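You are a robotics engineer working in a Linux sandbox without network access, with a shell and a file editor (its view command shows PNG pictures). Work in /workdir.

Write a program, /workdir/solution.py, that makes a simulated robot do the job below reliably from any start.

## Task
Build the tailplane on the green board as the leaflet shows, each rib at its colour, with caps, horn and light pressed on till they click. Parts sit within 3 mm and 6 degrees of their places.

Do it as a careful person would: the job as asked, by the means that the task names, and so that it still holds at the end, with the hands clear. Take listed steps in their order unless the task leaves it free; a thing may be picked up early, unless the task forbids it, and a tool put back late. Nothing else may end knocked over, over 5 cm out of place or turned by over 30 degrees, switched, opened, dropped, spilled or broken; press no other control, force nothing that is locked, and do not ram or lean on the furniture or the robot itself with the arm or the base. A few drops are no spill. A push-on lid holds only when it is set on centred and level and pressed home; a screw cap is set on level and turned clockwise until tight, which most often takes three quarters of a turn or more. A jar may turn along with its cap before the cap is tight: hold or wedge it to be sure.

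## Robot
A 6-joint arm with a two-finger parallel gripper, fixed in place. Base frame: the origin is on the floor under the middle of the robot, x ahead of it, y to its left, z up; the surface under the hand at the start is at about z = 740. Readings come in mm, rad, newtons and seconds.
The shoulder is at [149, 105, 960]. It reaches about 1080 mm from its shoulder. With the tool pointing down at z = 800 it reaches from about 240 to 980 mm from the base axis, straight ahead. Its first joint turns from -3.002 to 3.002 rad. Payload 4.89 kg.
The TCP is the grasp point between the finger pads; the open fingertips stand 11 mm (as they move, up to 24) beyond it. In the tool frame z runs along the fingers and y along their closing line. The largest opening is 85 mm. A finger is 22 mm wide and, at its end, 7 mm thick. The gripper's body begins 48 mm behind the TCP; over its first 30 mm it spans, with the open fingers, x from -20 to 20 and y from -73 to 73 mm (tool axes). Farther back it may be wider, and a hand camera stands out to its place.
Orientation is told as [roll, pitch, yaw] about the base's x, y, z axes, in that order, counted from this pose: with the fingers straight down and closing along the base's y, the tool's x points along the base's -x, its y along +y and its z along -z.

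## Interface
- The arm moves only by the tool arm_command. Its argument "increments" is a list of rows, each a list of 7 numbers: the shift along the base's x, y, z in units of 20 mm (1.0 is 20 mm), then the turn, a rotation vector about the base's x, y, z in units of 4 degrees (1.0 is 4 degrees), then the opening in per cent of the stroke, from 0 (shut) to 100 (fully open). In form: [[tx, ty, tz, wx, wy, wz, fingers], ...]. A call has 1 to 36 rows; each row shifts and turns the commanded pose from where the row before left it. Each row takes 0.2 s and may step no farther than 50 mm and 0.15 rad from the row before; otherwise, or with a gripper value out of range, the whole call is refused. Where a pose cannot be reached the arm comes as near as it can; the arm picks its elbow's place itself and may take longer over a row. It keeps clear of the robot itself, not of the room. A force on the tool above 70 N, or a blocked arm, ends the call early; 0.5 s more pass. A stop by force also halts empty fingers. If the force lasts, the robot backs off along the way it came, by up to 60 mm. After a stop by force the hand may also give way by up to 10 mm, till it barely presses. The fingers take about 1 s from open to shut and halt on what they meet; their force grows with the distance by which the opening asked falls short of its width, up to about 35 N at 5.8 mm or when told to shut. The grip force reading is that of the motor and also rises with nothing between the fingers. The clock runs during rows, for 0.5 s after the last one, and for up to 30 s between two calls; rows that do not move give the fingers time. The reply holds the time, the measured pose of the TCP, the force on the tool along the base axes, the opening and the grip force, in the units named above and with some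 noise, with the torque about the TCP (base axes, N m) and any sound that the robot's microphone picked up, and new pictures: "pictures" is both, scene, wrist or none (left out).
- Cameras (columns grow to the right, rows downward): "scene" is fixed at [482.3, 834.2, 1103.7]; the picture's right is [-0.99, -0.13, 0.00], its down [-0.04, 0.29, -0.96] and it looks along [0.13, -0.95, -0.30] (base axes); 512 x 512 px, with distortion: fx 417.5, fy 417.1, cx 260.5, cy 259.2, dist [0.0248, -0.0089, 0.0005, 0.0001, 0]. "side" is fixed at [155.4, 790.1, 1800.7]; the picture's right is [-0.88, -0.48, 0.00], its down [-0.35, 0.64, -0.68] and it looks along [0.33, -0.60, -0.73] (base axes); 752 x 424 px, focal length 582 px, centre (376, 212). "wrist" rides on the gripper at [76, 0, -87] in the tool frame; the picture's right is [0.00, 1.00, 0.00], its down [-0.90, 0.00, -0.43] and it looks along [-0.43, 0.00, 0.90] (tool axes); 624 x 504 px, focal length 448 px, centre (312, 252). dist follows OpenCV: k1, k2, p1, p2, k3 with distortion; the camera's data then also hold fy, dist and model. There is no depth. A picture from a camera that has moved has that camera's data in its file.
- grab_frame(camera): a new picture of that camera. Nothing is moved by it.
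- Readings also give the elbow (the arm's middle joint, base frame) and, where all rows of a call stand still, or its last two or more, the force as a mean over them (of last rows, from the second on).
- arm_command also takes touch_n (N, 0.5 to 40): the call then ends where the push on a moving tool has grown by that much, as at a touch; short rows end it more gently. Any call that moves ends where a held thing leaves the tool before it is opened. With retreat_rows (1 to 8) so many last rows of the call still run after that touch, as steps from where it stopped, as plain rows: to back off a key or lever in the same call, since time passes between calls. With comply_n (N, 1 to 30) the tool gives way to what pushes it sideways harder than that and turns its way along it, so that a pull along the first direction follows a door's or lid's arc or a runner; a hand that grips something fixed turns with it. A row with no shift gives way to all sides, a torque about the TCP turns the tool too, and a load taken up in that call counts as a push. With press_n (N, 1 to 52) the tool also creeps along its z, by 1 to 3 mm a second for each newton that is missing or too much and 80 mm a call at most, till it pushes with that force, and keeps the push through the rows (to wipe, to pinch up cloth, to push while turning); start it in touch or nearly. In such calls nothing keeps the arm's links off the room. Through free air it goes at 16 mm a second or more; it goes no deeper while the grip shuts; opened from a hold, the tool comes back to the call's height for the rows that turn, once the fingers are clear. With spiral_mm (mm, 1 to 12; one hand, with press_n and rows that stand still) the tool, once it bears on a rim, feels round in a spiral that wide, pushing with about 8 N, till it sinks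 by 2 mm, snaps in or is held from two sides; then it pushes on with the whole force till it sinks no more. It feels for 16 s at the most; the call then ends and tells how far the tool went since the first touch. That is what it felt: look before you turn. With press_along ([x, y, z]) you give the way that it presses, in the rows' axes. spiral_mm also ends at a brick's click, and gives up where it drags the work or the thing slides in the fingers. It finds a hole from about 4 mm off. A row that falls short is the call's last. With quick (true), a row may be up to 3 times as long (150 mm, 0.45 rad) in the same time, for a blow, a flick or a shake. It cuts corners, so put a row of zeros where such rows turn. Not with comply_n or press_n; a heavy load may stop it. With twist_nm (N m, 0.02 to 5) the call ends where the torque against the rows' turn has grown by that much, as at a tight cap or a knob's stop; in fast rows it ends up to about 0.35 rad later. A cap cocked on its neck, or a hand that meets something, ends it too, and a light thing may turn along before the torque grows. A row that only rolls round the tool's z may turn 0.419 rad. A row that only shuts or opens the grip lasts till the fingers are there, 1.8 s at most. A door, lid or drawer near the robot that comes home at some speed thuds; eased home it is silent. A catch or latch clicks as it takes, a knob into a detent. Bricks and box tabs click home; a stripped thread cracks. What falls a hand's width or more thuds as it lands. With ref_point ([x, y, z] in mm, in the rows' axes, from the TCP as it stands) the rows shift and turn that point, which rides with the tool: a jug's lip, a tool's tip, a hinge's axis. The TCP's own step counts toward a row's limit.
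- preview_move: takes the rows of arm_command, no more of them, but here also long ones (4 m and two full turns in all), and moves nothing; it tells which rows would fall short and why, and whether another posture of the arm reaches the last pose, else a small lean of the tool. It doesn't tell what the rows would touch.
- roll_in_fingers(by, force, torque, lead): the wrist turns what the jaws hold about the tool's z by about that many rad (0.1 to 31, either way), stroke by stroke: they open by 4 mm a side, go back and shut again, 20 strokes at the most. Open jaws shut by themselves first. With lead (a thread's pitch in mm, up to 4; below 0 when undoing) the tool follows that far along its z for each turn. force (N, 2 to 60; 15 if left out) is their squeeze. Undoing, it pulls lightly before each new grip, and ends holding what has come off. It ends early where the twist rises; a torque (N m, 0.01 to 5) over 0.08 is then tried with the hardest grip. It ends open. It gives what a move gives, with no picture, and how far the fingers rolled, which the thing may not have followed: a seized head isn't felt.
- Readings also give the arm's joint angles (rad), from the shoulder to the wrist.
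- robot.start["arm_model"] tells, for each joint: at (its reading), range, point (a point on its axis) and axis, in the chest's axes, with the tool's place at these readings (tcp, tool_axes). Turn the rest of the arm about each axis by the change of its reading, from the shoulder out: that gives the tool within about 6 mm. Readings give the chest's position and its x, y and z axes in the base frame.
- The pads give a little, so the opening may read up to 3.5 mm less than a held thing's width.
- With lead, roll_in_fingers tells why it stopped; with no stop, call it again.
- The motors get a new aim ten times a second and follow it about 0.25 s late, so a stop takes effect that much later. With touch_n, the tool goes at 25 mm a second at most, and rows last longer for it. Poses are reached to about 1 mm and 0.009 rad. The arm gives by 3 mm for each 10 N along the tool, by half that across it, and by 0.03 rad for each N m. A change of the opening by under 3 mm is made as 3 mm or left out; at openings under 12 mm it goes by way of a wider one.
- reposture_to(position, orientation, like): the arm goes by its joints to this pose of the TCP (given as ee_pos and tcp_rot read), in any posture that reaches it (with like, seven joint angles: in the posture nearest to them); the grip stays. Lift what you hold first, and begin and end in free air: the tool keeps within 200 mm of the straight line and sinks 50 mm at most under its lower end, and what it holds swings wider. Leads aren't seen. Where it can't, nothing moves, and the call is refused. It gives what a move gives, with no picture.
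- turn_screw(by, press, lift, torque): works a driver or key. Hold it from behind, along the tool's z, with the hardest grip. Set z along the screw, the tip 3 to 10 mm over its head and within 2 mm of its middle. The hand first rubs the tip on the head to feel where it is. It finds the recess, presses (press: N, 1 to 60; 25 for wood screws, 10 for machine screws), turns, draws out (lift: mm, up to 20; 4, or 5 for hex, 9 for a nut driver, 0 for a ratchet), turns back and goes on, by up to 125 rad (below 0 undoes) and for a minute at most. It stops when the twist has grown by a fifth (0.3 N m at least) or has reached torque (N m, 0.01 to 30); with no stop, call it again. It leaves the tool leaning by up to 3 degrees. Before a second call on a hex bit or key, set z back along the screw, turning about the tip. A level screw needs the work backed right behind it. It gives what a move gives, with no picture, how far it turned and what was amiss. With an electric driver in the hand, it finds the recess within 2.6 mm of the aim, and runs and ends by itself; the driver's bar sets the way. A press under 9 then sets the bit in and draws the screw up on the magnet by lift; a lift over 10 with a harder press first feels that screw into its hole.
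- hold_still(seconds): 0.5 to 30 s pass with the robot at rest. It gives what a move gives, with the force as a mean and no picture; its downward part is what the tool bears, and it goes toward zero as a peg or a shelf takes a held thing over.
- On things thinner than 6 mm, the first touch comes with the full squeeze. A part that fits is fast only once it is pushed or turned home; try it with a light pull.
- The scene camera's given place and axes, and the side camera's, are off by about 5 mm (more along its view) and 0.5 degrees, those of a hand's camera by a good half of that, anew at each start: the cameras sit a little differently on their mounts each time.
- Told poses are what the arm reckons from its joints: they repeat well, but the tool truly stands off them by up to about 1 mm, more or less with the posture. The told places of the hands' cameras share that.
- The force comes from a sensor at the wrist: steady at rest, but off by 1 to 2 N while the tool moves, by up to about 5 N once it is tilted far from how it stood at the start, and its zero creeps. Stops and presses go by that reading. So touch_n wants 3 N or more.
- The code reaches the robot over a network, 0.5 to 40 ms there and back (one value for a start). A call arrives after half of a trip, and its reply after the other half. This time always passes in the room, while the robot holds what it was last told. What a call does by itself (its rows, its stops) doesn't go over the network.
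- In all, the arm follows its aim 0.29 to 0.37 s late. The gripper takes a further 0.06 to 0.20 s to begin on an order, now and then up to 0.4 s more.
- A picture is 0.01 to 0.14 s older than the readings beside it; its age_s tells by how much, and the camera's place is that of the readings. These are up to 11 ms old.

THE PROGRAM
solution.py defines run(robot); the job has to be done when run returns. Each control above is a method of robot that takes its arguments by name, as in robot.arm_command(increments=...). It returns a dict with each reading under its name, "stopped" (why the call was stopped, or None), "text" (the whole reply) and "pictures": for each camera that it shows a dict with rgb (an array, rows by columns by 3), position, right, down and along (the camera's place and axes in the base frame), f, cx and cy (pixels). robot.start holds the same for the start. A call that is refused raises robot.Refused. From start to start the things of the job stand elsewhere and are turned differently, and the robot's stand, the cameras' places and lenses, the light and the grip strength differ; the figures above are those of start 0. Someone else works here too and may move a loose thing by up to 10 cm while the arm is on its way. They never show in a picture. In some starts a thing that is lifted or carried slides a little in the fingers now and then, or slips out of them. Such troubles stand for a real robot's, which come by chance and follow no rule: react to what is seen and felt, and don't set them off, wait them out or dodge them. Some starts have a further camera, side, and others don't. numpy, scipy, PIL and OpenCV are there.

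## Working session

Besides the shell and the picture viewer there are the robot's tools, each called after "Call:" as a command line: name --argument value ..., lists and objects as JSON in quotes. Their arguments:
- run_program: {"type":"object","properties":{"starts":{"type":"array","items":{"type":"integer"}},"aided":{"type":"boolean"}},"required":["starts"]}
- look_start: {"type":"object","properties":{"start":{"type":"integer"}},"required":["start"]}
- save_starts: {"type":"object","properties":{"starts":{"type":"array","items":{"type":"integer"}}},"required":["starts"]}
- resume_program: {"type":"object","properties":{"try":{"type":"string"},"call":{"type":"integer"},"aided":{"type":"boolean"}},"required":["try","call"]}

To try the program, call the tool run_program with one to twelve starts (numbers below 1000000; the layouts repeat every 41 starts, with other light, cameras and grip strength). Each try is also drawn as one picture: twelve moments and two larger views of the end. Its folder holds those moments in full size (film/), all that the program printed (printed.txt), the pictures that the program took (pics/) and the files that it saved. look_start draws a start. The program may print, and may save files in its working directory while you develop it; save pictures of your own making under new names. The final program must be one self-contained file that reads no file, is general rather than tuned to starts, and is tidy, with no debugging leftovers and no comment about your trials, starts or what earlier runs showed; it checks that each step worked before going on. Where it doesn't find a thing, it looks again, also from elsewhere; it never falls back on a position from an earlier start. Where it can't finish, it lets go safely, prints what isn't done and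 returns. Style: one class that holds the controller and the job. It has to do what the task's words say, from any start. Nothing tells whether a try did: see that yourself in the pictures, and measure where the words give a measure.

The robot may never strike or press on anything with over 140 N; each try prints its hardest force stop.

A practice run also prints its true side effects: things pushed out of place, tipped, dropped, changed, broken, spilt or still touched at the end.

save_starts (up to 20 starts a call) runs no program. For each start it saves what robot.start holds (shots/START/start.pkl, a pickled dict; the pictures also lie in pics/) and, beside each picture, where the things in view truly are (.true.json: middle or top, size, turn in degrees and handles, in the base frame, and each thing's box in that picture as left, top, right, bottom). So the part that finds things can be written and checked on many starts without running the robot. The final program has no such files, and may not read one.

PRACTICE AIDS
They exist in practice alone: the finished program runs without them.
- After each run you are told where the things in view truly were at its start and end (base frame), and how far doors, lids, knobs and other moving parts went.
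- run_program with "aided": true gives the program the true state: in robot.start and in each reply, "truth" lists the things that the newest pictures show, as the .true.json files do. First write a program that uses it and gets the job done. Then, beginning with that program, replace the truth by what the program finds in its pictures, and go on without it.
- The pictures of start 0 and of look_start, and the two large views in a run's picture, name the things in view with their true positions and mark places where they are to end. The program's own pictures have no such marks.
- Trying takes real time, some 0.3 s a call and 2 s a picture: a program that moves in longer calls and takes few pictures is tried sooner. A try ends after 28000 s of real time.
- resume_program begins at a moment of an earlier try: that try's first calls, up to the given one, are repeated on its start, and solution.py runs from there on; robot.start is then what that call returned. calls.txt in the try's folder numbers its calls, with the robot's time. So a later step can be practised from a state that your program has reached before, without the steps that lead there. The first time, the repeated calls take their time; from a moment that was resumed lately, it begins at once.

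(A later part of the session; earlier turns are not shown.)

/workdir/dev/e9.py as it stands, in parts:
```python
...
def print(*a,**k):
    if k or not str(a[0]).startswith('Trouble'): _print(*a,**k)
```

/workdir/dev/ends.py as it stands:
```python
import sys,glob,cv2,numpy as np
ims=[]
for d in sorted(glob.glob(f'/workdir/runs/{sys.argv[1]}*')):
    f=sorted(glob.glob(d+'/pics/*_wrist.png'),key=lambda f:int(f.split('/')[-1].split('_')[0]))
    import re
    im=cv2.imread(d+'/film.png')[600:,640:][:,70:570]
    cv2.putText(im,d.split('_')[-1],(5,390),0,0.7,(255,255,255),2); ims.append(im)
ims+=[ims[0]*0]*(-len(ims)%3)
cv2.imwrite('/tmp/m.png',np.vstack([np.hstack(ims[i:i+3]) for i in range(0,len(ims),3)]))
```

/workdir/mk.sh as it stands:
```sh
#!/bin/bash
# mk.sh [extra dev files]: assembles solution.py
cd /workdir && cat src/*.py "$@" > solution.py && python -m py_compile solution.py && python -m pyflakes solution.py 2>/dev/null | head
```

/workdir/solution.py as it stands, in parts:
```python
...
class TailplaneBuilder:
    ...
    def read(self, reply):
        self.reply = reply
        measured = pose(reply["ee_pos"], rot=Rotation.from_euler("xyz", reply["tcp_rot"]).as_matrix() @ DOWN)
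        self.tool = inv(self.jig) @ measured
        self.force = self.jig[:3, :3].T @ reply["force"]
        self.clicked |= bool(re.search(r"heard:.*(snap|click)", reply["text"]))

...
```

View /tmp/m.png

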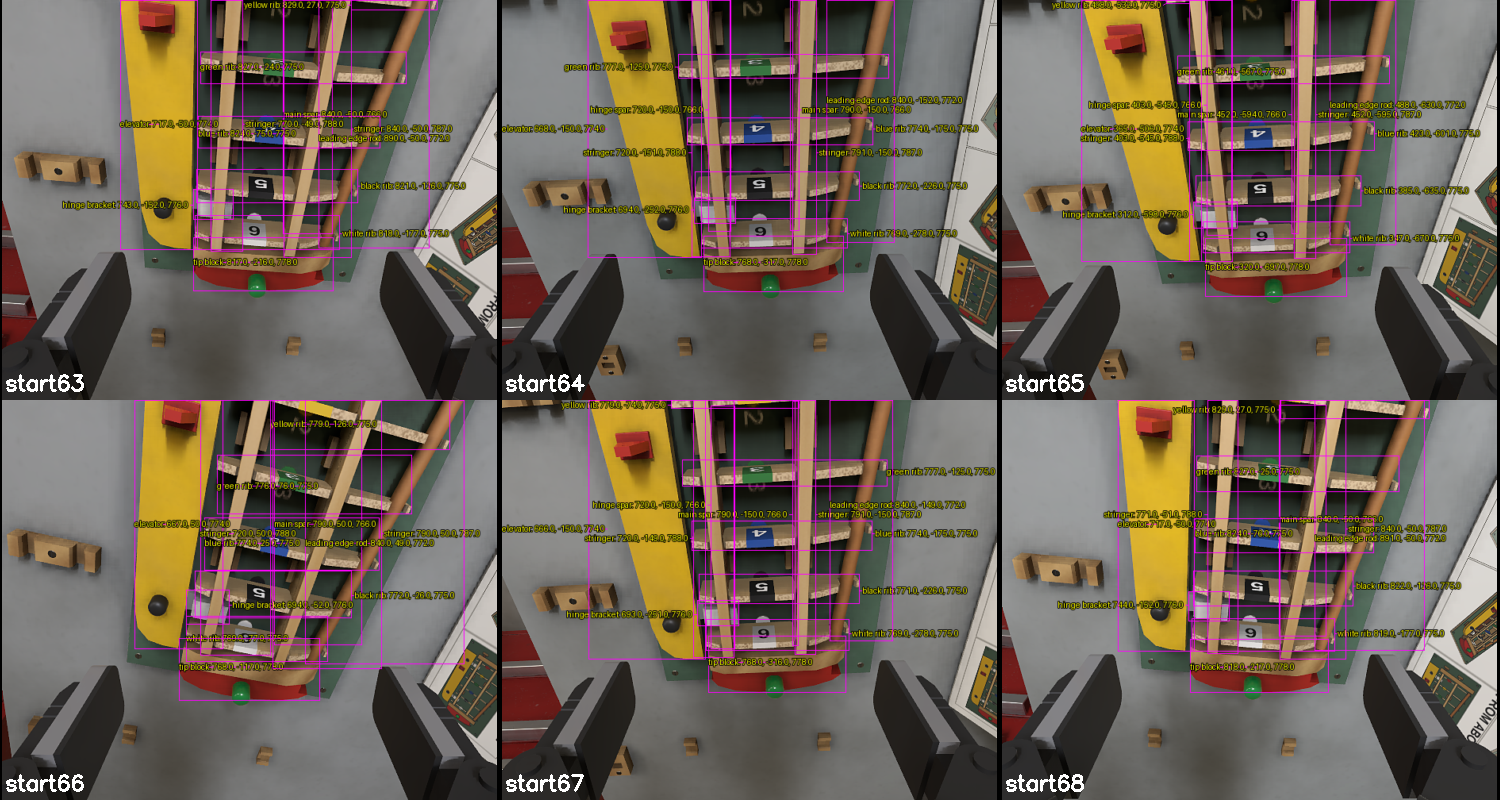

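```bash
cd /workdir; ./mk.sh; wc -l solution.py; cat src/a_head.py | head -45; echo ......; grep -n "#" solution.py | grep -v "# -----" | head; grep -n -i -E "print\(|open\(|pickle|truth|debug|todo|\btrial|\bstart [0-9]|earlier run" solution.py | cut -c1-140; awk 'length>120' solution.py | wc -l; python - <<'E'
import ast,re,collections
src=open('/workdir/solution.py').read(); t=ast.parse(src)
words=collections.Counter(re.findall(r'[A-Za-z_]\w*',src))
names=set()
for n in ast.walk(t):
    if isinstance(n,(ast.FunctionDef,ast.ClassDef)): names.add(n.name)
    elif isinstance(n,ast.Name) and isinstance(n.ctx,ast.Store): names.add(n.id)
    elif isinstance(n,ast.Attribute) and isinstance(n.ctx,ast.Store): names.add(n.attr)
    elif isinstance(n,ast.alias): names.add((n.asname or n.name).split('.')[0])
print('once:',[n for n in names if words[n]<2])
for f in ast.walk(t):
    if isinstance(f,ast.FunctionDef):
        st={n.id for n in ast.walk(f) if isinstance(n,ast.Name) and isinstance(n.ctx,ast.Store)}|{a.arg for a in f.args.args}
        ld={n.id for n in ast.walk(f) if isinstance(n,ast.Name) and isinstance(n.ctx,ast.Load)}
        u=st-ld-{'_','self'}
        if u: print(f.name,u)
import builtins
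defined={n.id for n in ast.walk(t) if isinstance(n,ast.Name) and isinstance(n.ctx,ast.Store)}|names|{a.arg for n in ast.walk(t) if isinstance(n,ast.arguments) for a in n.args+n.kwonlyargs+[x for x in(n.vararg,n.kwarg) if x]}|{n.name for n in ast.walk(t) if isinstance(n,ast.ExceptHandler)}|set(dir(builtins))
print('undefined:',{n.id for n in ast.walk(t) if isinstance(n,ast.Name)}-defined)
print([n.name for n in t.body if isinstance(n,ast.ClassDef)])
E
```

```text
2489 solution.py
"""Builds the tailplane on the green board, in the order of the leaflet.

Every part is a small solid model.  The models are matched to the pictures of the wrist camera
to find the parts, to measure how they sit in the fingers and to check that they are in place.
Lengths are in mm, angles in degrees, and poses are 4 x 4 matrices in the jig frame.  This has its
origin on the board between the dots: x runs from root to tip, y towards the nose, z up.
"""
import contextlib
import functools
import itertools
import re
from dataclasses import dataclass

import cv2
import numpy as np
from scipy.ndimage import gaussian_filter, maximum_filter1d
from scipy.optimize import least_squares
from scipy.sparse.csgraph import dijkstra
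from scipy.spatial import ConvexHull, KDTree
from scipy.spatial.transform import Rotation

X, Y, Z = np.eye(3)


# ---------------------------------------------------------------- poses

def turn(axis, degrees):
    return Rotation.from_rotvec(np.radians(degrees) * np.asarray(axis, float)).as_matrix()


def pose(xyz=(0, 0, 0), yaw=0.0, rot=None):
    out = np.eye(4)
    out[:3, :3] = turn(Z, yaw) if rot is None else rot
    out[:3, 3] = xyz
    return out


def inv(t):
    return pose(-t[:3, :3].T @ t[:3, 3], rot=t[:3, :3].T)


def apply(t, points):
    return np.asarray(points, float) @ t[:3, :3].T + t[:3, 3]


......
104:# Typical sRGB colour of each material, where the bench top is a neutral grey.
365:# Hue, its tolerance, and the least and greatest saturation of the coloured materials.
624:        trials = np.array(list(itertools.product(*axes)), np.float32)
626:        score = np.zeros(len(trials))
630:            for some in np.array_split(np.arange(len(trials)), len(trials) // 2000 + 1):
631:                moves = np.int16(np.clip(np.rint(np.float32(slope) @ trials[some].T / scale), -16, 16)) + 16
633:        x[keys] += trials[np.argmax(score * (1 - 0.01 * np.square(trials / ranges).sum(1)))]
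2055:        trials = [(0.04, 0, (0.8, 0.5, 0.5, 0.5, 0.3, 0.8), {0: 1.5, 1: 1, 5: 1.5})]
2056:        trials += [(0.0, sunk, (0.8 + 3 * abs(down[0]), 0.4, 3, 0.7, 3, 0.7), {0: 1.5, 2: 2.5, 4: 4})
2058:        trials += [(-0.04, 1.5, (2, 0.7, 3, 1, 3, 1), {0: 3, 1: 1, 2: 4, 4: 4, 5: 1.5}),
2061:        for favour, sunk, sigma, ranges in trials:
2440:            print(f"Trouble: {trouble}.")
2480:            print(f"Stopped: {trouble}.")
2483:            print(f"Not in place: {', '.join(missing)}." if missing else "The tailplane is built.")
0
once: []
undefined: set()
['Shape', 'Canvas', 'View', 'Outline', 'Match', 'Posture', 'Thing', 'Grip', 'Wall', 'Part', 'Sighting', 'Clues', 'Relief', 'Site', 'Plan', 'Trouble', 'NoWay', 'NoGrip', 'TailplaneBuilder']
```

```bash
cd /workdir; ls; wc -l solution.py; cat src/*.py | diff - solution.py && echo same; ls runs 2>/dev/null | tail -5
```

```text
__pycache__
dev
mk.sh
pics
runs
shots
solution.py
src
start0
2489 solution.py
same
043_start64
043_start65
043_start66
043_start67
043_start68
```

Call:
run_program --starts '[28,29,30,31,32,33]'

```text
start 28: the program ran to its end; ended at 1086 s after 519 calls; force stops 0; side effects: none; picture: runs/044_start28/film.png
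truly, at the start (base frame, mm): main spar middle [595.0, -100.0, 758.0], turned -90.0 degrees; hinge spar middle [639.0, -100.0, 758.0], turned -90.0 degrees; red rib middle [676.0, 254.0, 761.0], turned -90.0 degrees; yellow rib middle [674.0, 143.0, 761.0], turned -90.0 degrees; green rib middle [671.0, 328.0, 761.0], turned -90.0 degrees; blue rib middle [669.0, 217.0, 761.0], turned -90.0 degrees; black rib middle [666.0, 291.0, 761.0], turned -90.0 degrees; white rib middle [664.0, 180.0, 761.0], turned -90.0 degrees; root block middle [863.0, 231.0, 757.0], turned -90.0 degrees; tip block middle [909.0, 305.0, 760.0], turned -100.0 degrees; hinge bracket middle [812.0, 152.0, 754.0], turned -102.0 degrees; hinge bracket middle [953.0, 176.0, 754.0], turned -109.0 degrees; elevator middle [825.0, -517.0, 746.0], turned 6.0 degrees; stringer middle [773.0, -353.0, 745.0], turned 1.0 degrees; stringer middle [748.0, -387.0, 745.0], turned -2.0 degrees; leading edge rod middle [775.0, -433.0, 750.0], turned 0.0 degrees
truly, at the end (base frame, mm): main spar middle [840.0, -100.0, 766.0], turned -90.0 degrees; hinge spar middle [770.0, -100.0, 766.0], turned -90.0 degrees; red rib middle [832.0, 27.0, 775.0], turned -90.0 degrees; yellow rib middle [830.0, -24.0, 775.0], turned -90.0 degrees; green rib middle [827.0, -75.0, 775.0], turned -90.0 degrees; blue rib middle [824.0, -126.0, 775.0], turned -90.0 degrees; black rib middle [822.0, -177.0, 775.0], turned -90.0 degrees; white rib middle [819.0, -228.0, 775.0], turned -90.0 degrees; root block middle [833.0, 50.0, 775.0], turned -90.0 degrees; tip block middle [818.0, -267.0, 778.0], turned -90.0 degrees; hinge bracket middle [744.0, 2.0, 776.0], turned -90.0 degrees; hinge bracket middle [744.0, -202.0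, 776.0], turned -91.0 degrees; elevator middle [718.0, -100.0, 774.0], turned -90.0 degrees; stringer middle [841.0, -101.0, 787.0], turned 90.0 degrees; stringer middle [771.0, -100.0, 788.0], turned -90.0 degrees; leading edge rod middle [891.0, -99.0, 772.0], turned -96.0 degrees
Trouble: the front stringer sits badly in the fingers.
The tailplane is built.

start 29: the program ran to its end; ended at 1137 s after 531 calls; force stops 0; side effects: none; picture: runs/044_start29/film.png
truly, at the start (base frame, mm): main spar middle [595.0, 0.0, 758.0], turned -90.0 degrees; hinge spar middle [561.0, -132.0, 754.0], turned -91.0 degrees; red rib middle [676.0, 354.0, 761.0], turned -90.0 degrees; yellow rib middle [674.0, 243.0, 761.0], turned -90.0 degrees; green rib middle [671.0, 428.0, 761.0], turned -90.0 degrees; blue rib middle [669.0, 317.0, 761.0], turned -90.0 degrees; black rib middle [666.0, 391.0, 761.0], turned -90.0 degrees; white rib middle [664.0, 280.0, 761.0], turned -90.0 degrees; root block middle [861.0, 298.0, 757.0], turned 105.0 degrees; tip block middle [928.0, 405.0, 760.0], turned 107.0 degrees; hinge bracket middle [944.0, 142.0, 754.0], turned 173.0 degrees; hinge bracket middle [948.0, 9.0, 754.0], turned 4.0 degrees; elevator middle [875.0, -416.0, 746.0], turned 7.0 degrees; stringer middle [811.0, -215.0, 745.0], turned 0.0 degrees; stringer middle [887.0, -263.0, 745.0], turned 2.0 degrees; leading edge rod middle [790.0, -331.0, 750.0], turned 0.0 degrees
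truly, at the end (base frame, mm): main spar middle [840.0, 1.0, 766.0], turned -90.0 degrees; hinge spar middle [770.0, 1.0, 766.0], turned -90.0 degrees; red rib middle [831.0, 128.0, 775.0], turned -90.0 degrees; yellow rib middle [828.0, 77.0, 775.0], turned -90.0 degrees; green rib middle [826.0, 27.0, 775.0], turned -89.0 degrees; blue rib middle [824.0, -24.0, 775.0], turned -90.0 degrees; black rib middle [822.0, -75.0, 775.0], turned -90.0 degrees; white rib middle [819.0, -127.0, 775.0], turned -90.0 degrees; root block middle [831.0, 152.0, 775.0], turned -89.0 degrees; tip block middle [819.0, -166.0, 778.0], turned -89.0 degrees; hinge bracket middle [743.0, -101.0, 776.0], turned -90.0 degrees; hinge bracket middle [742.0, 102.0, 776.0], turned -90.0 degrees; elevator middle [717.0, 0.0, 774.0], turned -90.0 degrees; stringer middle [770.0, 0.0, 788.0], turned -90.0 degrees; stringer middle [840.0, 0.0, 787.0], turned -90.0 degrees; leading edge rod middle [890.0, 0.0, 772.0], turned 85.0 degrees
The tailplane is built.

start 30: the program ran to its end; ended at 953 s after 470 calls; force stops 0; side effects: none; picture: runs/044_start30/film.png
truly, at the start (base frame, mm): main spar middle [645.0, -100.0, 758.0], turned -90.0 degrees; hinge spar middle [712.0, -80.0, 754.0], turned -91.0 degrees; red rib middle [726.0, 254.0, 761.0], turned -90.0 degrees; yellow rib middle [724.0, 143.0, 761.0], turned -90.0 degrees; green rib middle [721.0, 328.0, 761.0], turned -90.0 degrees; blue rib middle [719.0, 217.0, 761.0], turned -90.0 degrees; black rib middle [716.0, 291.0, 761.0], turned -90.0 degrees; white rib middle [714.0, 180.0, 761.0], turned -90.0 degrees; root block middle [941.0, 242.0, 757.0], turned -92.0 degrees; tip block middle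 [935.0, 311.0, 760.0], turned -103.0 degrees; hinge bracket middle [863.0, 186.0, 754.0], turned -114.0 degrees; hinge bracket middle [959.0, 171.0, 754.0], turned -161.0 degrees; elevator middle [960.0, -507.0, 746.0], turned -4.0 degrees; stringer middle [818.0, -314.0, 745.0], turned 0.0 degrees; stringer middle [784.0, -380.0, 745.0], turned 1.0 degrees; leading edge rod middle [840.0, -431.0, 750.0], turned 0.0 degrees
truly, at the end (base frame, mm): main spar middle [890.0, -100.0, 766.0], turned -90.0 degrees; hinge spar middle [820.0, -100.0, 766.0], turned -90.0 degrees; red rib middle [882.0, 27.0, 775.0], turned -90.0 degrees; yellow rib middle [879.0, -24.0, 775.0], turned -90.0 degrees; green rib middle [877.0, -74.0, 775.0], turned -90.0 degrees; blue rib middle [874.0, -126.0, 775.0], turned -90.0 degrees; black rib middle [872.0, -176.0, 775.0], turned -90.0 degrees; white rib middle [869.0, -228.0, 775.0], turned -90.0 degrees; root block middle [883.0, 51.0, 775.0], turned -90.0 degrees; tip block middle [868.0, -267.0, 778.0], turned -90.0 degrees; hinge bracket middle [793.0, -202.0, 776.0], turned -90.0 degrees; hinge bracket middle [793.0, 2.0, 776.0], turned -89.0 degrees; elevator middle [766.0, -100.0, 774.0], turned -90.0 degrees; stringer middle [890.0, -100.0, 788.0], turned -90.0 degrees; stringer middle [820.0, -100.0, 788.0], turned -90.0 degrees; leading edge rod middle [940.0, -100.0, 772.0], turned -96.0 degrees
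Trouble: the fingers missed the root bracket.
The tailplane is built.

start 31: the program ran to its end; ended at 1077 s after 500 calls; force stops 0; side effects: none; picture: runs/044_start31/film.png
truly, at the start (base frame, mm): main spar middle [595.0, 0.0, 758.0], turned -90.0 degrees; hinge spar middle [639.0, 0.0, 758.0], turned -90.0 degrees; red rib middle [676.0, 354.0, 761.0], turned -90.0 degrees; yellow rib middle [674.0, 243.0, 761.0], turned -90.0 degrees; green rib middle [671.0, 428.0, 761.0], turned -90.0 degrees; blue rib middle [669.0, 317.0, 761.0], turned -90.0 degrees; black rib middle [666.0, 391.0, 761.0], turned -90.0 degrees; white rib middle [664.0, 280.0, 761.0], turned -90.0 degrees; root block middle [891.0, 336.0, 757.0], turned -93.0 degrees; tip block middle [968.0, 418.0, 760.0], turned 67.0 degrees; hinge bracket middle [990.0, 268.0, 754.0], turned -30.0 degrees; hinge bracket middle [818.0, 257.0, 754.0], turned -114.0 degrees; elevator middle [776.0, -458.0, 746.0], turned -5.0 degrees; stringer middle [704.0, -219.0, 745.0], turned -1.0 degrees; stringer middle [823.0, -300.0, 745.0], turned -1.0 degrees; leading edge rod middle [875.0, -362.0, 746.0], turned 6.0 degrees
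truly, at the end (base frame, mm): main spar middle [840.0, 0.0, 766.0], turned -90.0 degrees; hinge spar middle [770.0, 0.0, 766.0], turned -90.0 degrees; red rib middle [832.0, 127.0, 775.0], turned -90.0 degrees; yellow rib middle [829.0, 76.0, 775.0], turned -90.0 degrees; green rib middle [827.0, 25.0, 775.0], turned -90.0 degrees; blue rib middle [824.0, -26.0, 775.0], turned -90.0 degrees; black rib middle [822.0, -77.0, 775.0], turned -90.0 degrees; white rib middle [819.0, -128.0, 775.0], turned -90.0 degrees; root block middle [833.0, 151.0, 775.0], turned -90.0 degrees; tip block middle [818.0, -167.0, 778.0], turned -90.0 degrees; hinge bracket middle [744.0, -102.0, 776.0], turned -90.0 degrees; hinge bracket middle [744.0, 102.0, 776.0], turned -90.0 degrees; elevator middle [718.0, 0.0, 774.0], turned -90.0 degrees; stringer middle [770.0, 0.0, 788.0], turned -90.0 degrees; stringer middle [840.0, 0.0, 787.0], turned -90.0 degrees; leading edge rod middle [890.0, 0.0, 772.0], turned -96.0 degrees
Trouble: the fingers missed the tip cap.
The tailplane is built.

start 32: the program ran to its end; ended at 944 s after 457 calls; force stops 0; side effects: none; picture: runs/044_start32/film.png
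truly, at the start (base frame, mm): main spar middle [545.0, -200.0, 758.0], turned -90.0 degrees; hinge spar middle [589.0, -200.0, 758.0], turned -90.0 degrees; red rib middle [626.0, 154.0, 761.0], turned -90.0 degrees; yellow rib middle [624.0, 43.0, 761.0], turned -90.0 degrees; green rib middle [621.0, 228.0, 761.0], turned -90.0 degrees; blue rib middle [619.0, 117.0, 761.0], turned -90.0 degrees; black rib middle [616.0, 191.0, 761.0], turned -90.0 degrees; white rib middle [614.0, 80.0, 761.0], turned -90.0 degrees; root block middle [943.0, 107.0, 757.0], turned -71.0 degrees; tip block middle [857.0, 209.0, 760.0], turned 110.0 degrees; hinge bracket middle [513.0, 4.0, 754.0], turned 1.0 degrees; hinge bracket middle [908.0, -253.0, 754.0], turned 22.0 degrees; elevator middle [843.0, -648.0, 746.0], turned 1.0 degrees; stringer middle [725.0, -454.0, 745.0], turned 0.0 degrees; stringer middle [723.0, -508.0, 745.0], turned 1.0 degrees; leading edge rod middle [785.0, -579.0, 746.0], turned 0.0 degrees
truly, at the end (base frame, mm): main spar middle [790.0, -200.0, 766.0], turned -90.0 degrees; hinge spar middle [720.0, -200.0, 766.0], turned -90.0 degrees; red rib middle [781.0, -73.0, 775.0], turned -90.0 degrees; yellow rib middle [779.0, -124.0, 775.0], turned -89.0 degrees; green rib middle [776.0, -175.0, 775.0], turned -90.0 degrees; blue rib middle [774.0, -226.0, 775.0], turned -89.0 degrees; black rib middle [771.0, -277.0, 775.0], turned -90.0 degrees; white rib middle [769.0, -328.0, 775.0], turned -90.0 degrees; root block middle [782.0, -49.0, 775.0], turned -90.0 degrees; tip block middle [769.0, -367.0, 778.0], turned -90.0 degrees; hinge bracket middle [693.0, -98.0, 776.0], turned -90.0 degrees; hinge bracket middle [694.0, -303.0, 776.0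], turned -90.0 degrees; elevator middle [666.0, -200.0, 774.0], turned -90.0 degrees; stringer middle [790.0, -200.0, 787.0], turned -90.0 degrees; stringer middle [720.0, -200.0, 788.0], turned -90.0 degrees; leading edge rod middle [840.0, -200.0, 772.0], turned -96.0 degrees
The tailplane is built.

start 33: the program ran to its end; ended at 1056 s after 496 calls; force stops 0; side effects: none; picture: runs/044_start33/film.png
truly, at the start (base frame, mm): main spar middle [595.0, -50.0, 758.0], turned -90.0 degrees; hinge spar middle [639.0, -50.0, 758.0], turned -90.0 degrees; red rib middle [676.0, 304.0, 761.0], turned -90.0 degrees; yellow rib middle [674.0, 193.0, 761.0], turned -90.0 degrees; green rib middle [671.0, 378.0, 761.0], turned -90.0 degrees; blue rib middle [669.0, 267.0, 761.0], turned -90.0 degrees; black rib middle [666.0, 341.0, 761.0], turned -90.0 degrees; white rib middle [664.0, 230.0, 761.0], turned -90.0 degrees; root block middle [842.0, 332.0, 757.0], turned 28.0 degrees; tip block middle [1034.0, 344.0, 760.0], turned -72.0 degrees; hinge bracket middle [820.0, 195.0, 754.0], turned 105.0 degrees; hinge bracket middle [959.0, 229.0, 754.0], turned 136.0 degrees; elevator middle [938.0, -473.0, 746.0], turned -16.0 degrees; stringer middle [857.0, -272.0, 745.0], turned 7.0 degrees; stringer middle [808.0, -335.0, 745.0], turned -1.0 degrees; leading edge rod middle [790.0, -381.0, 750.0], turned 0.0 degrees
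truly, at the end (base frame, mm): main spar middle [840.0, -50.0, 766.0], turned -90.0 degrees; hinge spar middle [770.0, -50.0, 766.0], turned -90.0 degrees; red rib middle [832.0, 77.0, 775.0], turned -90.0 degrees; yellow rib middle [829.0, 26.0, 775.0], turned -90.0 degrees; green rib middle [827.0, -24.0, 775.0], turned -90.0 degrees; blue rib middle [824.0, -75.0, 775.0], turned -90.0 degrees; black rib middle [822.0, -126.0, 775.0], turned -90.0 degrees; white rib middle [819.0, -178.0, 775.0], turned -90.0 degrees; root block middle [833.0, 101.0, 775.0], turned -90.0 degrees; tip block middle [818.0, -217.0, 778.0], turned -90.0 degrees; hinge bracket middle [743.0, 52.0, 776.0], turned -90.0 degrees; hinge bracket middle [744.0, -152.0, 776.0], turned -90.0 degrees; elevator middle [717.0, -49.0, 774.0], turned -90.0 degrees; stringer middle [841.0, -50.0, 787.0], turned -90.0 degrees; stringer middle [770.0, -49.0, 788.0], turned -90.0 degrees; leading edge rod middle [890.0, -50.0, 772.0], turned -96.0 degrees
Trouble: the fingers missed the light.
The tailplane is built.
```

```bash
cd /workdir; python dev/ends.py 044; for s in 28 29 30 31 32 33; do echo $s $(grep -c -i snap runs/044_start$s/calls.txt); done; ls runs/044_start28; tail -3 runs/044_start28/calls.txt | cut -c1-300
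```

```text
28 0
29 0
30 0
31 0
32 0
33 0
calls.txt
film
film.png
pics
printed.txt
solution.py
517 1077.9 s grab_frame
518 1084.7 s arm_command
519 1085.6 s arm_command
```

View /tmp/m.png

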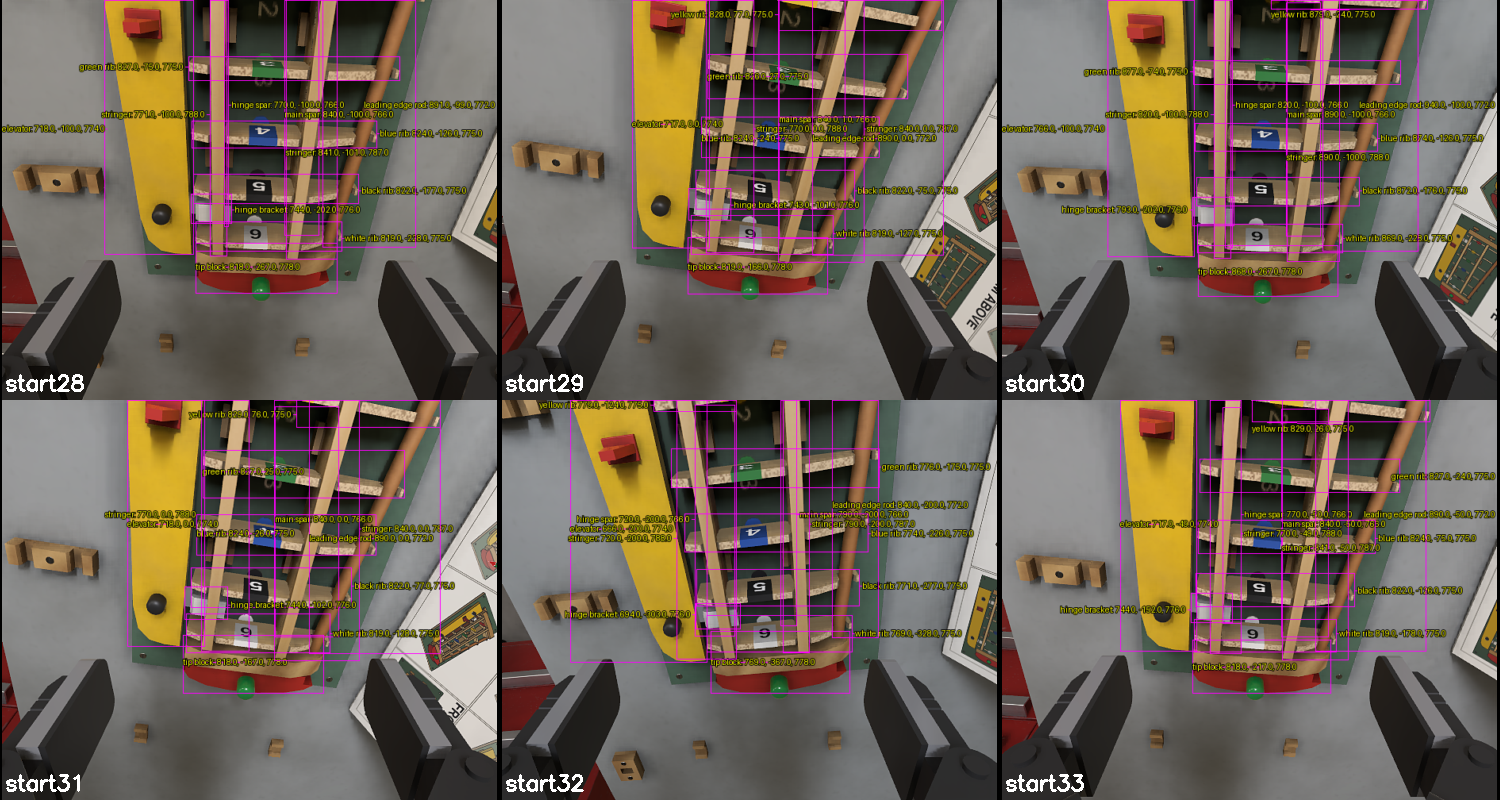

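```bash
cd /workdir; ls runs/044_start28/film; ls runs/044_start28/pics | tail -12; cat dev/ends.py; grep -n "def check_all\|def inspect\|def final\|def run\|snap\|click" solution.py | head -40
```

```text
00_0s.png
01_40s.png
02_96s.png
03_145s.png
04_182s.png
05_251s.png
06_315s.png
07_450s.png
08_568s.png
09_788s.png
10_923s.png
11_1086s.png
540_wrist.json
540_wrist.png
548_wrist.json
548_wrist.png
555_wrist.json
555_wrist.png
564_wrist.json
564_wrist.png
566_wrist.json
566_wrist.png
568_wrist.json
568_wrist.png
import sys,glob,cv2,numpy as np
ims=[]
for d in sorted(glob.glob(f'/workdir/runs/{sys.argv[1]}*')):
    f=sorted(glob.glob(d+'/pics/*_wrist.png'),key=lambda f:int(f.split('/')[-1].split('_')[0]))
    import re
    im=cv2.imread(d+'/film.png')[600:,640:][:,70:570]
    cv2.putText(im,d.split('_')[-1],(5,390),0,0.7,(255,255,255),2); ims.append(im)
ims+=[ims[0]*0]*(-len(ims)%3)
cv2.imwrite('/tmp/m.png',np.vstack([np.hstack(ims[i:i+3]) for i in range(0,len(ims),3)]))
1735:        self.clicked = False
1755:        self.clicked |= bool(re.search(r"heard:.*(snap|click)", reply["text"]))
2237:        """Pushes straight down with growing forces till something clicks."""
2239:            if not self.clicked:
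2253:        self.clicked = False
2272:            if short < (halfway if part.carrier else 1.8 + 2 * attempt) or self.clicked or not plan.seating:
2281:        if pressed and not self.clicked:
2283:        if pressed and not self.clicked:
2284:            raise Trouble(f"the {part.name} has not clicked")
2476:    def run(self):
2488:def run(robot):
```

Call:
run_program --starts '[34,35,36,37,38,39]'

```text
start 34: the program ran to its end; ended at 979 s after 472 calls; force stops 0; side effects: none; picture: runs/045_start34/film.png
truly, at the start (base frame, mm): main spar middle [495.0, -50.0, 758.0], turned -90.0 degrees; hinge spar middle [539.0, -50.0, 758.0], turned -90.0 degrees; red rib middle [576.0, 304.0, 761.0], turned -90.0 degrees; yellow rib middle [574.0, 193.0, 761.0], turned -90.0 degrees; green rib middle [571.0, 378.0, 761.0], turned -90.0 degrees; blue rib middle [569.0, 267.0, 761.0], turned -90.0 degrees; black rib middle [566.0, 341.0, 761.0], turned -90.0 degrees; white rib middle [564.0, 230.0, 761.0], turned -90.0 degrees; root block middle [803.0, 280.0, 757.0], turned -86.0 degrees; tip block middle [802.0, 359.0, 760.0], turned 71.0 degrees; hinge bracket middle [713.0, 217.0, 754.0], turned -87.0 degrees; hinge bracket middle [808.0, 195.0, 754.0], turned 114.0 degrees; elevator middle [755.0, -571.0, 746.0], turned -35.0 degrees; stringer middle [731.0, -277.0, 745.0], turned 5.0 degrees; stringer middle [695.0, -336.0, 745.0], turned 176.0 degrees; leading edge rod middle [690.0, -381.0, 750.0], turned 0.0 degrees
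truly, at the end (base frame, mm): main spar middle [740.0, -50.0, 766.0], turned -90.0 degrees; hinge spar middle [670.0, -50.0, 766.0], turned -90.0 degrees; red rib middle [732.0, 78.0, 775.0], turned -90.0 degrees; yellow rib middle [729.0, 27.0, 775.0], turned -90.0 degrees; green rib middle [726.0, -24.0, 775.0], turned -90.0 degrees; blue rib middle [724.0, -75.0, 775.0], turned -90.0 degrees; black rib middle [721.0, -126.0, 775.0], turned -90.0 degrees; white rib middle [718.0, -177.0, 775.0], turned -90.0 degrees; root block middle [733.0, 101.0, 775.0], turned -90.0 degrees; tip block middle [717.0, -216.0, 778.0], turned -90.0 degrees; hinge bracket middle [642.0, -152.0, 776.0], turned -90.0 degrees; hinge bracket middle [643.0, 52.0, 776.0], turned -90.0 degrees; elevator middle [617.0, -49.0, 774.0], turned -90.0 degrees; stringer middle [740.0, -50.0, 787.0], turned -90.0 degrees; stringer middle [670.0, -49.0, 788.0], turned 90.0 degrees; leading edge rod middle [790.0, -49.0, 772.0], turned -96.0 degrees
Trouble: the leading edge rod slipped out of the fingers.
Trouble: the fingers missed the light.
The tailplane is built.

start 35: the program ran to its end; ended at 1030 s after 493 calls; force stops 0; side effects: none; picture: runs/045_start35/film.png
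truly, at the start (base frame, mm): main spar middle [545.0, -100.0, 758.0], turned -90.0 degrees; hinge spar middle [505.0, -34.0, 754.0], turned -92.0 degrees; red rib middle [626.0, 254.0, 761.0], turned -90.0 degrees; yellow rib middle [624.0, 143.0, 761.0], turned -90.0 degrees; green rib middle [621.0, 328.0, 761.0], turned -90.0 degrees; blue rib middle [619.0, 217.0, 761.0], turned -90.0 degrees; black rib middle [616.0, 291.0, 761.0], turned -90.0 degrees; white rib middle [614.0, 180.0, 761.0], turned -90.0 degrees; root block middle [949.0, 183.0, 757.0], turned -98.0 degrees; tip block middle [851.0, 346.0, 760.0], turned -106.0 degrees; hinge bracket middle [780.0, 183.0, 754.0], turned -68.0 degrees; hinge bracket middle [896.0, 49.0, 754.0], turned -176.0 degrees; elevator middle [738.0, -563.0, 746.0], turned 175.0 degrees; stringer middle [792.0, -354.0, 745.0], turned 3.0 degrees; stringer middle [745.0, -399.0, 745.0], turned 0.0 degrees; leading edge rod middle [740.0, -431.0, 750.0], turned 0.0 degrees
truly, at the end (base frame, mm): main spar middle [790.0, -100.0, 766.0], turned -90.0 degrees; hinge spar middle [720.0, -100.0, 766.0], turned -90.0 degrees; red rib middle [782.0, 27.0, 775.0], turned -90.0 degrees; yellow rib middle [779.0, -24.0, 775.0], turned -90.0 degrees; green rib middle [776.0, -75.0, 775.0], turned -90.0 degrees; blue rib middle [774.0, -126.0, 775.0], turned -90.0 degrees; black rib middle [771.0, -177.0, 775.0], turned -90.0 degrees; white rib middle [769.0, -228.0, 775.0], turned -90.0 degrees; root block middle [783.0, 50.0, 775.0], turned -90.0 degrees; tip block middle [768.0, -267.0, 778.0], turned -90.0 degrees; hinge bracket middle [694.0, -203.0, 776.0], turned -90.0 degrees; hinge bracket middle [694.0, 2.0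, 776.0], turned -90.0 degrees; elevator middle [668.0, -100.0, 774.0], turned -90.0 degrees; stringer middle [790.0, -100.0, 787.0], turned -90.0 degrees; stringer middle [720.0, -100.0, 788.0], turned 90.0 degrees; leading edge rod middle [840.0, -100.0, 772.0], turned -96.0 degrees
Trouble: the yellow rib slipped out of the fingers.
Trouble: the fingers met something beside the tip block.
The tailplane is built.

start 36: the program ran to its end; ended at 1111 s after 538 calls; force stops 0; side effects: none; picture: runs/045_start36/film.png
truly, at the start (base frame, mm): main spar middle [595.0, -100.0, 758.0], turned -90.0 degrees; hinge spar middle [639.0, -100.0, 758.0], turned -90.0 degrees; red rib middle [676.0, 254.0, 761.0], turned -90.0 degrees; yellow rib middle [674.0, 143.0, 761.0], turned -90.0 degrees; green rib middle [671.0, 328.0, 761.0], turned -90.0 degrees; blue rib middle [669.0, 217.0, 761.0], turned -90.0 degrees; black rib middle [666.0, 291.0, 761.0], turned -90.0 degrees; white rib middle [664.0, 180.0, 761.0], turned -90.0 degrees; root block middle [863.0, 240.0, 757.0], turned -91.0 degrees; tip block middle [899.0, 322.0, 760.0], turned -95.0 degrees; hinge bracket middle [953.0, 103.0, 754.0], turned -11.0 degrees; hinge bracket middle [825.0, 137.0, 754.0], turned -101.0 degrees; elevator middle [810.0, -494.0, 746.0], turned -1.0 degrees; stringer middle [753.0, -340.0, 745.0], turned -172.0 degrees; stringer middle [839.0, -568.0, 745.0], turned 176.0 degrees; leading edge rod middle [876.0, -431.0, 750.0], turned 0.0 degrees
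truly, at the end (base frame, mm): main spar middle [840.0, -100.0, 766.0], turned -90.0 degrees; hinge spar middle [770.0, -100.0, 766.0], turned -90.0 degrees; red rib middle [831.0, 27.0, 775.0], turned -90.0 degrees; yellow rib middle [829.0, -24.0, 775.0], turned -90.0 degrees; green rib middle [826.0, -74.0, 775.0], turned -91.0 degrees; blue rib middle [824.0, -126.0, 775.0], turned -90.0 degrees; black rib middle [822.0, -177.0, 775.0], turned -90.0 degrees; white rib middle [819.0, -228.0, 775.0], turned -90.0 degrees; root block middle [832.0, 51.0, 775.0], turned -90.0 degrees; tip block middle [818.0, -267.0, 778.0], turned -90.0 degrees; hinge bracket middle [743.0, -202.0, 776.0], turned -90.0 degrees; hinge bracket middle [742.0, 2.0, 776.0], turned -90.0 degrees; elevator middle [716.0, -100.0, 774.0], turned -90.0 degrees; stringer middle [840.0, -101.0, 787.0], turned 90.0 degrees; stringer middle [770.0, -100.0, 788.0], turned 90.0 degrees; leading edge rod middle [890.0, -99.0, 772.0], turned -96.0 degrees
Trouble: the front stringer slipped out of the fingers.
Trouble: the front stringer slipped out of the fingers.
The tailplane is built.

start 37: the program ran to its end; ended at 1414 s after 627 calls; force stops 0; side effects: none; picture: runs/045_start37/film.png
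truly, at the start (base frame, mm): main spar middle [421.0, -279.0, 758.0], turned -135.0 degrees; hinge spar middle [452.0, -310.0, 758.0], turned -135.0 degrees; red rib middle [728.0, -87.0, 761.0], turned -135.0 degrees; yellow rib middle [648.0, -164.0, 761.0], turned -135.0 degrees; green rib middle [777.0, -31.0, 761.0], turned -135.0 degrees; blue rib middle [697.0, -108.0, 761.0], turned -135.0 degrees; black rib middle [747.0, -54.0, 761.0], turned -135.0 degrees; white rib middle [667.0, -130.0, 761.0], turned -135.0 degrees; root block middle [899.0, -255.0, 757.0], turned 42.0 degrees; tip block middle [910.0, -164.0, 760.0], turned -134.0 degrees; hinge bracket middle [778.0, -312.0, 754.0], turned -124.0 degrees; hinge bracket middle [850.0, -46.0, 754.0], turned -122.0 degrees; elevator middle [227.0, -838.0, 746.0], turned 152.0 degrees; stringer middle [431.0, -616.0, 745.0], turned -52.0 degrees; stringer middle [407.0, -674.0, 745.0], turned -45.0 degrees; leading edge rod middle [325.0, -651.0, 750.0], turned -45.0 degrees
truly, at the end (base frame, mm): main spar middle [594.0, -453.0, 766.0], turned -135.0 degrees; hinge spar middle [544.0, -404.0, 766.0], turned -135.0 degrees; red rib middle [678.0, -356.0, 775.0], turned -135.0 degrees; yellow rib middle [640.0, -391.0, 775.0], turned -135.0 degrees; green rib middle [602.0, -425.0, 775.0], turned -135.0 degrees; blue rib middle [565.0, -460.0, 775.0], turned -135.0 degrees; black rib middle [527.0, -494.0, 775.0], turned -135.0 degrees; white rib middle [489.0, -528.0, 775.0], turned -135.0 degrees; root block middle [695.0, -340.0, 775.0], turned -135.0 degrees; tip block middle [461.0, -555.0, 778.0], turned -135.0 degrees; hinge bracket middle [598.0, -313.0, 776.0], turned -135.0 degrees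; hinge bracket middle [454.0, -457.0, 776.0], turned -135.0 degrees; elevator middle [508.0, -366.0, 774.0], turned -135.0 degrees; stringer middle [544.0, -404.0, 788.0], turned -135.0 degrees; stringer middle [594.0, -453.0, 787.0], turned -135.0 degrees; leading edge rod middle [629.0, -488.0, 772.0], turned -141.0 degrees
Trouble: the main spar slipped out of the fingers.
Trouble: the rear stringer slipped out of the fingers.
Trouble: the rear stringer sits badly in the fingers.
Trouble: the fingers missed the light.
The tailplane is built.

start 38: the program ran to its end; ended at 1162 s after 497 calls; force stops 0; side effects: none; picture: runs/045_start38/film.png
truly, at the start (base frame, mm): main spar middle [645.0, -50.0, 758.0], turned -90.0 degrees; hinge spar middle [689.0, -50.0, 758.0], turned -90.0 degrees; red rib middle [726.0, 304.0, 761.0], turned -90.0 degrees; yellow rib middle [724.0, 193.0, 761.0], turned -90.0 degrees; green rib middle [721.0, 378.0, 761.0], turned -90.0 degrees; blue rib middle [719.0, 267.0, 761.0], turned -90.0 degrees; black rib middle [716.0, 341.0, 761.0], turned -90.0 degrees; white rib middle [714.0, 230.0, 761.0], turned -90.0 degrees; root block middle [995.0, 317.0, 757.0], turned -95.0 degrees; tip block middle [1024.0, 401.0, 760.0], turned -90.0 degrees; hinge bracket middle [851.0, 244.0, 754.0], turned -84.0 degrees; hinge bracket middle [914.0, 189.0, 754.0], turned 89.0 degrees; elevator middle [948.0, -472.0, 746.0], turned -2.0 degrees; stringer middle [970.0, -274.0, 745.0], turned 0.0 degrees; stringer middle [916.0, -318.0, 745.0], turned -3.0 degrees; leading edge rod middle [840.0, -381.0, 750.0], turned 0.0 degrees
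truly, at the end (base frame, mm): main spar middle [890.0, -50.0, 766.0], turned -90.0 degrees; hinge spar middle [820.0, -50.0, 766.0], turned -90.0 degrees; red rib middle [882.0, 77.0, 775.0], turned -90.0 degrees; yellow rib middle [879.0, 26.0, 775.0], turned -90.0 degrees; green rib middle [876.0, -24.0, 775.0], turned -90.0 degrees; blue rib middle [874.0, -75.0, 775.0], turned -90.0 degrees; black rib middle [871.0, -126.0, 775.0], turned -90.0 degrees; white rib middle [868.0, -178.0, 775.0], turned -90.0 degrees; root block middle [883.0, 101.0, 775.0], turned -90.0 degrees; tip block middle [867.0, -217.0, 778.0], turned -90.0 degrees; hinge bracket middle [793.0, 52.0, 776.0], turned -90.0 degrees; hinge bracket middle [793.0, -152.0, 776.0], turned -90.0 degrees; elevator middle [766.0, -50.0, 774.0], turned -90.0 degrees; stringer middle [890.0, -51.0, 787.0], turned 90.0 degrees; stringer middle [820.0, -50.0, 788.0], turned -90.0 degrees; leading edge rod middle [940.0, -50.0, 772.0], turned -96.0 degrees
Trouble: the fingers met something beside the tip block.
Trouble: the rear stringer sits badly in the fingers.
The tailplane is built.

start 39: the program ran to its end; ended at 1047 s after 498 calls; force stops 0; side effects: none; picture: runs/045_start39/film.png
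truly, at the start (base frame, mm): main spar middle [645.0, -100.0, 758.0], turned -90.0 degrees; hinge spar middle [689.0, -100.0, 758.0], turned -90.0 degrees; red rib middle [726.0, 254.0, 761.0], turned -90.0 degrees; yellow rib middle [724.0, 143.0, 761.0], turned -90.0 degrees; green rib middle [721.0, 328.0, 761.0], turned -90.0 degrees; blue rib middle [719.0, 217.0, 761.0], turned -90.0 degrees; black rib middle [716.0, 291.0, 761.0], turned -90.0 degrees; white rib middle [714.0, 180.0, 761.0], turned -90.0 degrees; root block middle [1012.0, 225.0, 757.0], turned -76.0 degrees; tip block middle [905.0, 321.0, 760.0], turned -88.0 degrees; hinge bracket middle [870.0, 170.0, 754.0], turned 105.0 degrees; hinge bracket middle [1040.0, 133.0, 754.0], turned -174.0 degrees; elevator middle [955.0, -534.0, 746.0], turned 13.0 degrees; stringer middle [832.0, -346.0, 745.0], turned 3.0 degrees; stringer middle [819.0, -391.0, 745.0], turned 2.0 degrees; leading edge rod middle [840.0, -431.0, 750.0], turned 0.0 degrees
truly, at the end (base frame, mm): main spar middle [890.0, -100.0, 766.0], turned -90.0 degrees; hinge spar middle [820.0, -100.0, 766.0], turned -90.0 degrees; red rib middle [882.0, 27.0, 775.0], turned -90.0 degrees; yellow rib middle [879.0, -24.0, 775.0], turned -90.0 degrees; green rib middle [877.0, -74.0, 775.0], turned -90.0 degrees; blue rib middle [874.0, -125.0, 775.0], turned -90.0 degrees; black rib middle [872.0, -177.0, 775.0], turned -90.0 degrees; white rib middle [869.0, -228.0, 775.0], turned -90.0 degrees; root block middle [883.0, 51.0, 775.0], turned -90.0 degrees; tip block middle [868.0, -267.0, 778.0], turned -90.0 degrees; hinge bracket middle [793.0, -202.0, 776.0], turned -90.0 degrees; hinge bracket middle [794.0, 2.0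, 776.0], turned -90.0 degrees; elevator middle [767.0, -101.0, 774.0], turned -90.0 degrees; stringer middle [890.0, -100.0, 787.0], turned -90.0 degrees; stringer middle [820.0, -100.0, 788.0], turned -90.0 degrees; leading edge rod middle [940.0, -99.0, 772.0], turned -96.0 degrees
The tailplane is built.
```

```bash
cd /workdir; python dev/ends.py 045; sed -n 2230,2300p solution.py; sed -n 2420,2489p solution.py
```

```text
        height = self.tool[2, 3]
        self.follow([shifted(self.tool, 0.5 * Z)] * 2)
        self.follow([self.aim] * 3, press_n=10, press_along=[0, 0, -1], spiral_mm=4.5)
        self.aim = self.tool
        return height - self.tool[2, 3]

    def push(self, forces):
        """Pushes straight down with growing forces till something clicks."""
        for force in forces:
            if not self.clicked:
                self.follow([self.aim] * 7, press_n=force, press_along=[0, 0, -1])
                self.aim = shifted(self.tool, -Z * force / 2.6)
        self.follow([shifted(self.tool, Z)])
        self.aim = self.tool

    def let_go(self, opening, place):
        self.held.pose, self.held = place, None
        self.set_opening(opening)
        self.follow([stand_off(self.aim)] + [self.raised(stand_off(self.aim))] * 2, step=25)

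    def put(self, plan):
        """Carries the held part to the goal of its plan, sets it in and lets go."""
        part = self.held
        self.clicked = False
        most = harmless_drop(part, plan.goal, plan.seating)
        excess = plan.grip.sink + 2 * (most > 0 or not plan.seating)
        site = Site(part.shape, plan.goal, self.obstacles(), self.shoulder, RELEASE_MARGINS, most, excess)
        for attempt in range(3):
            hover = shifted(plan.goal, Y * 14 * (part.shape.length > 250))
            self.travel(self.raised(hover @ inv(self.in_hand)))
            view = self.take_view()
            seen = self.gauge(view)
            astray = seen.support < 0.24 and colour_share(seen.outlines) < 0.9
            off_centre = apply(self.in_hand, plan.hold[:3, 3])[1]
            tool = plan.goal @ inv(self.in_hand) @ pose(Y * off_centre)
            (cost,), (opening,), (drop,) = site.stances(tool[None], plan.grip.width)
            if astray or cost == np.inf or not site.admits(tool):
                raise Trouble(f"the {part.name} sits badly in the fingers")
            goal = self.offset_seen(part.carrier or self.board, view) @ plan.goal if plan.seating else plan.goal
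            short, halfway = self.lower(goal, drop), (part.entry + part.catch - drop) / 2
            if plan.seating and short > halfway and (attempt or part.carrier):
                short -= self.feel_in()
            if short < (halfway if part.carrier else 1.8 + 2 * attempt) or self.clicked or not plan.seating:
                break
        else:
            raise Trouble(f"the {part.name} does not go in")
        pressed = plan.seating and part.carrier is not None
        if pressed and not drop:
            self.push([22])
            self.centre_carrier()
        self.let_go(opening + self.reply["width"] - plan.grip.width, plan.goal)
        if pressed and not self.clicked:
            self.tamp(part, (25, 38, 51))
        if pressed and not self.clicked:
            raise Trouble(f"the {part.name} has not clicked")
        if plan.seating and part.crown and part.shape.length > 250 and abs(plan.hold[0, 3]) > 50:
            self.bed_down(part, plan.hold)
        part.placed = plan.seating

    def centre_carrier(self):
        """Draws what the held part is pressed on to along the spars, to the middle of its play."""
        off = (self.tool @ self.in_hand - self.held.seat)[0, 3]
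        if abs(off) > 0.7:
            self.follow([shifted(self.aim, -X * np.clip(off, -2, 2))] * 2)

    def bed_down(self, part, hold):
        """Feels whether a long part that was held near one end has gone in at the other, and nudges that if not."""
        near = pose(X * np.copysign(part.shape.length / 2, hold[0, 3]))
        for nudged in (False, True):
            proud = self.tamp(part, [10])
            if proud < 2.3:
        except NoGrip:
            return self.shove(part) if lost else part.lose(part.pose)
        if plan.goal is None:
            return self.set_aside()
        if part.trestles and self.reply["width"] > plan.grip.width + 0.45:
            return self.roll_over()
        try:
            self.put(plan)
        finally:
            if self.held is not None or not plan.seating:
                part.spent_holds += (plan.hold,)
        if plan.wall:
            self.stand_up(part, plan.wall)

    def attempt(self, action, *things):
        """Tries something and tells whether it went well; if not, the hand is emptied and lifted."""
        try:
            action(*things)
            return True
        except Trouble as trouble:
            print(f"Trouble: {trouble}.")
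        self.clear_hand()
        return False

    def clear_hand(self):
        with contextlib.suppress(Trouble):
            if self.held is not None:
                self.set_aside()
        self.rise()

    def mount_part(self, part):
        """Carries a part till it is in its seat or has given trouble too often.

        One that only the survey has seen, and not upright, is first looked for again.
        """
        if part.last_at is None and part.pose is not None and part.pose[2, 2] < 0.9:
            part.lose(part.pose)
        troubles = 0
        for _ in range(14):
            if part.placed or troubles > 5:
                return
            troubles += not self.attempt(self.carry, part)

    def build(self):
        self.prepare()
        for step in sorted({part.step for part in self.parts}):
            due = [part for part in self.parts if part.step <= step]
            for tolerance in (3.0, 4.0, 5.0):
                for part in due:
                    self.mount_part(part)
                self.check(due, step, tolerance)
                if all(part.placed for part in due):
                    break
            else:
                raise Trouble(f"step {step} of the leaflet could not be finished")

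    def run(self):
        try:
            self.build()
        except Trouble as trouble:
            print(f"Stopped: {trouble}.")
        finally:
            missing = [part.name for part in self.parts if not part.placed]
            print(f"Not in place: {', '.join(missing)}." if missing else "The tailplane is built.")
            self.clear_hand()
            self.follow([self.raised(self.aim, 200)])


def run(robot):
    TailplaneBuilder(robot).run()
```

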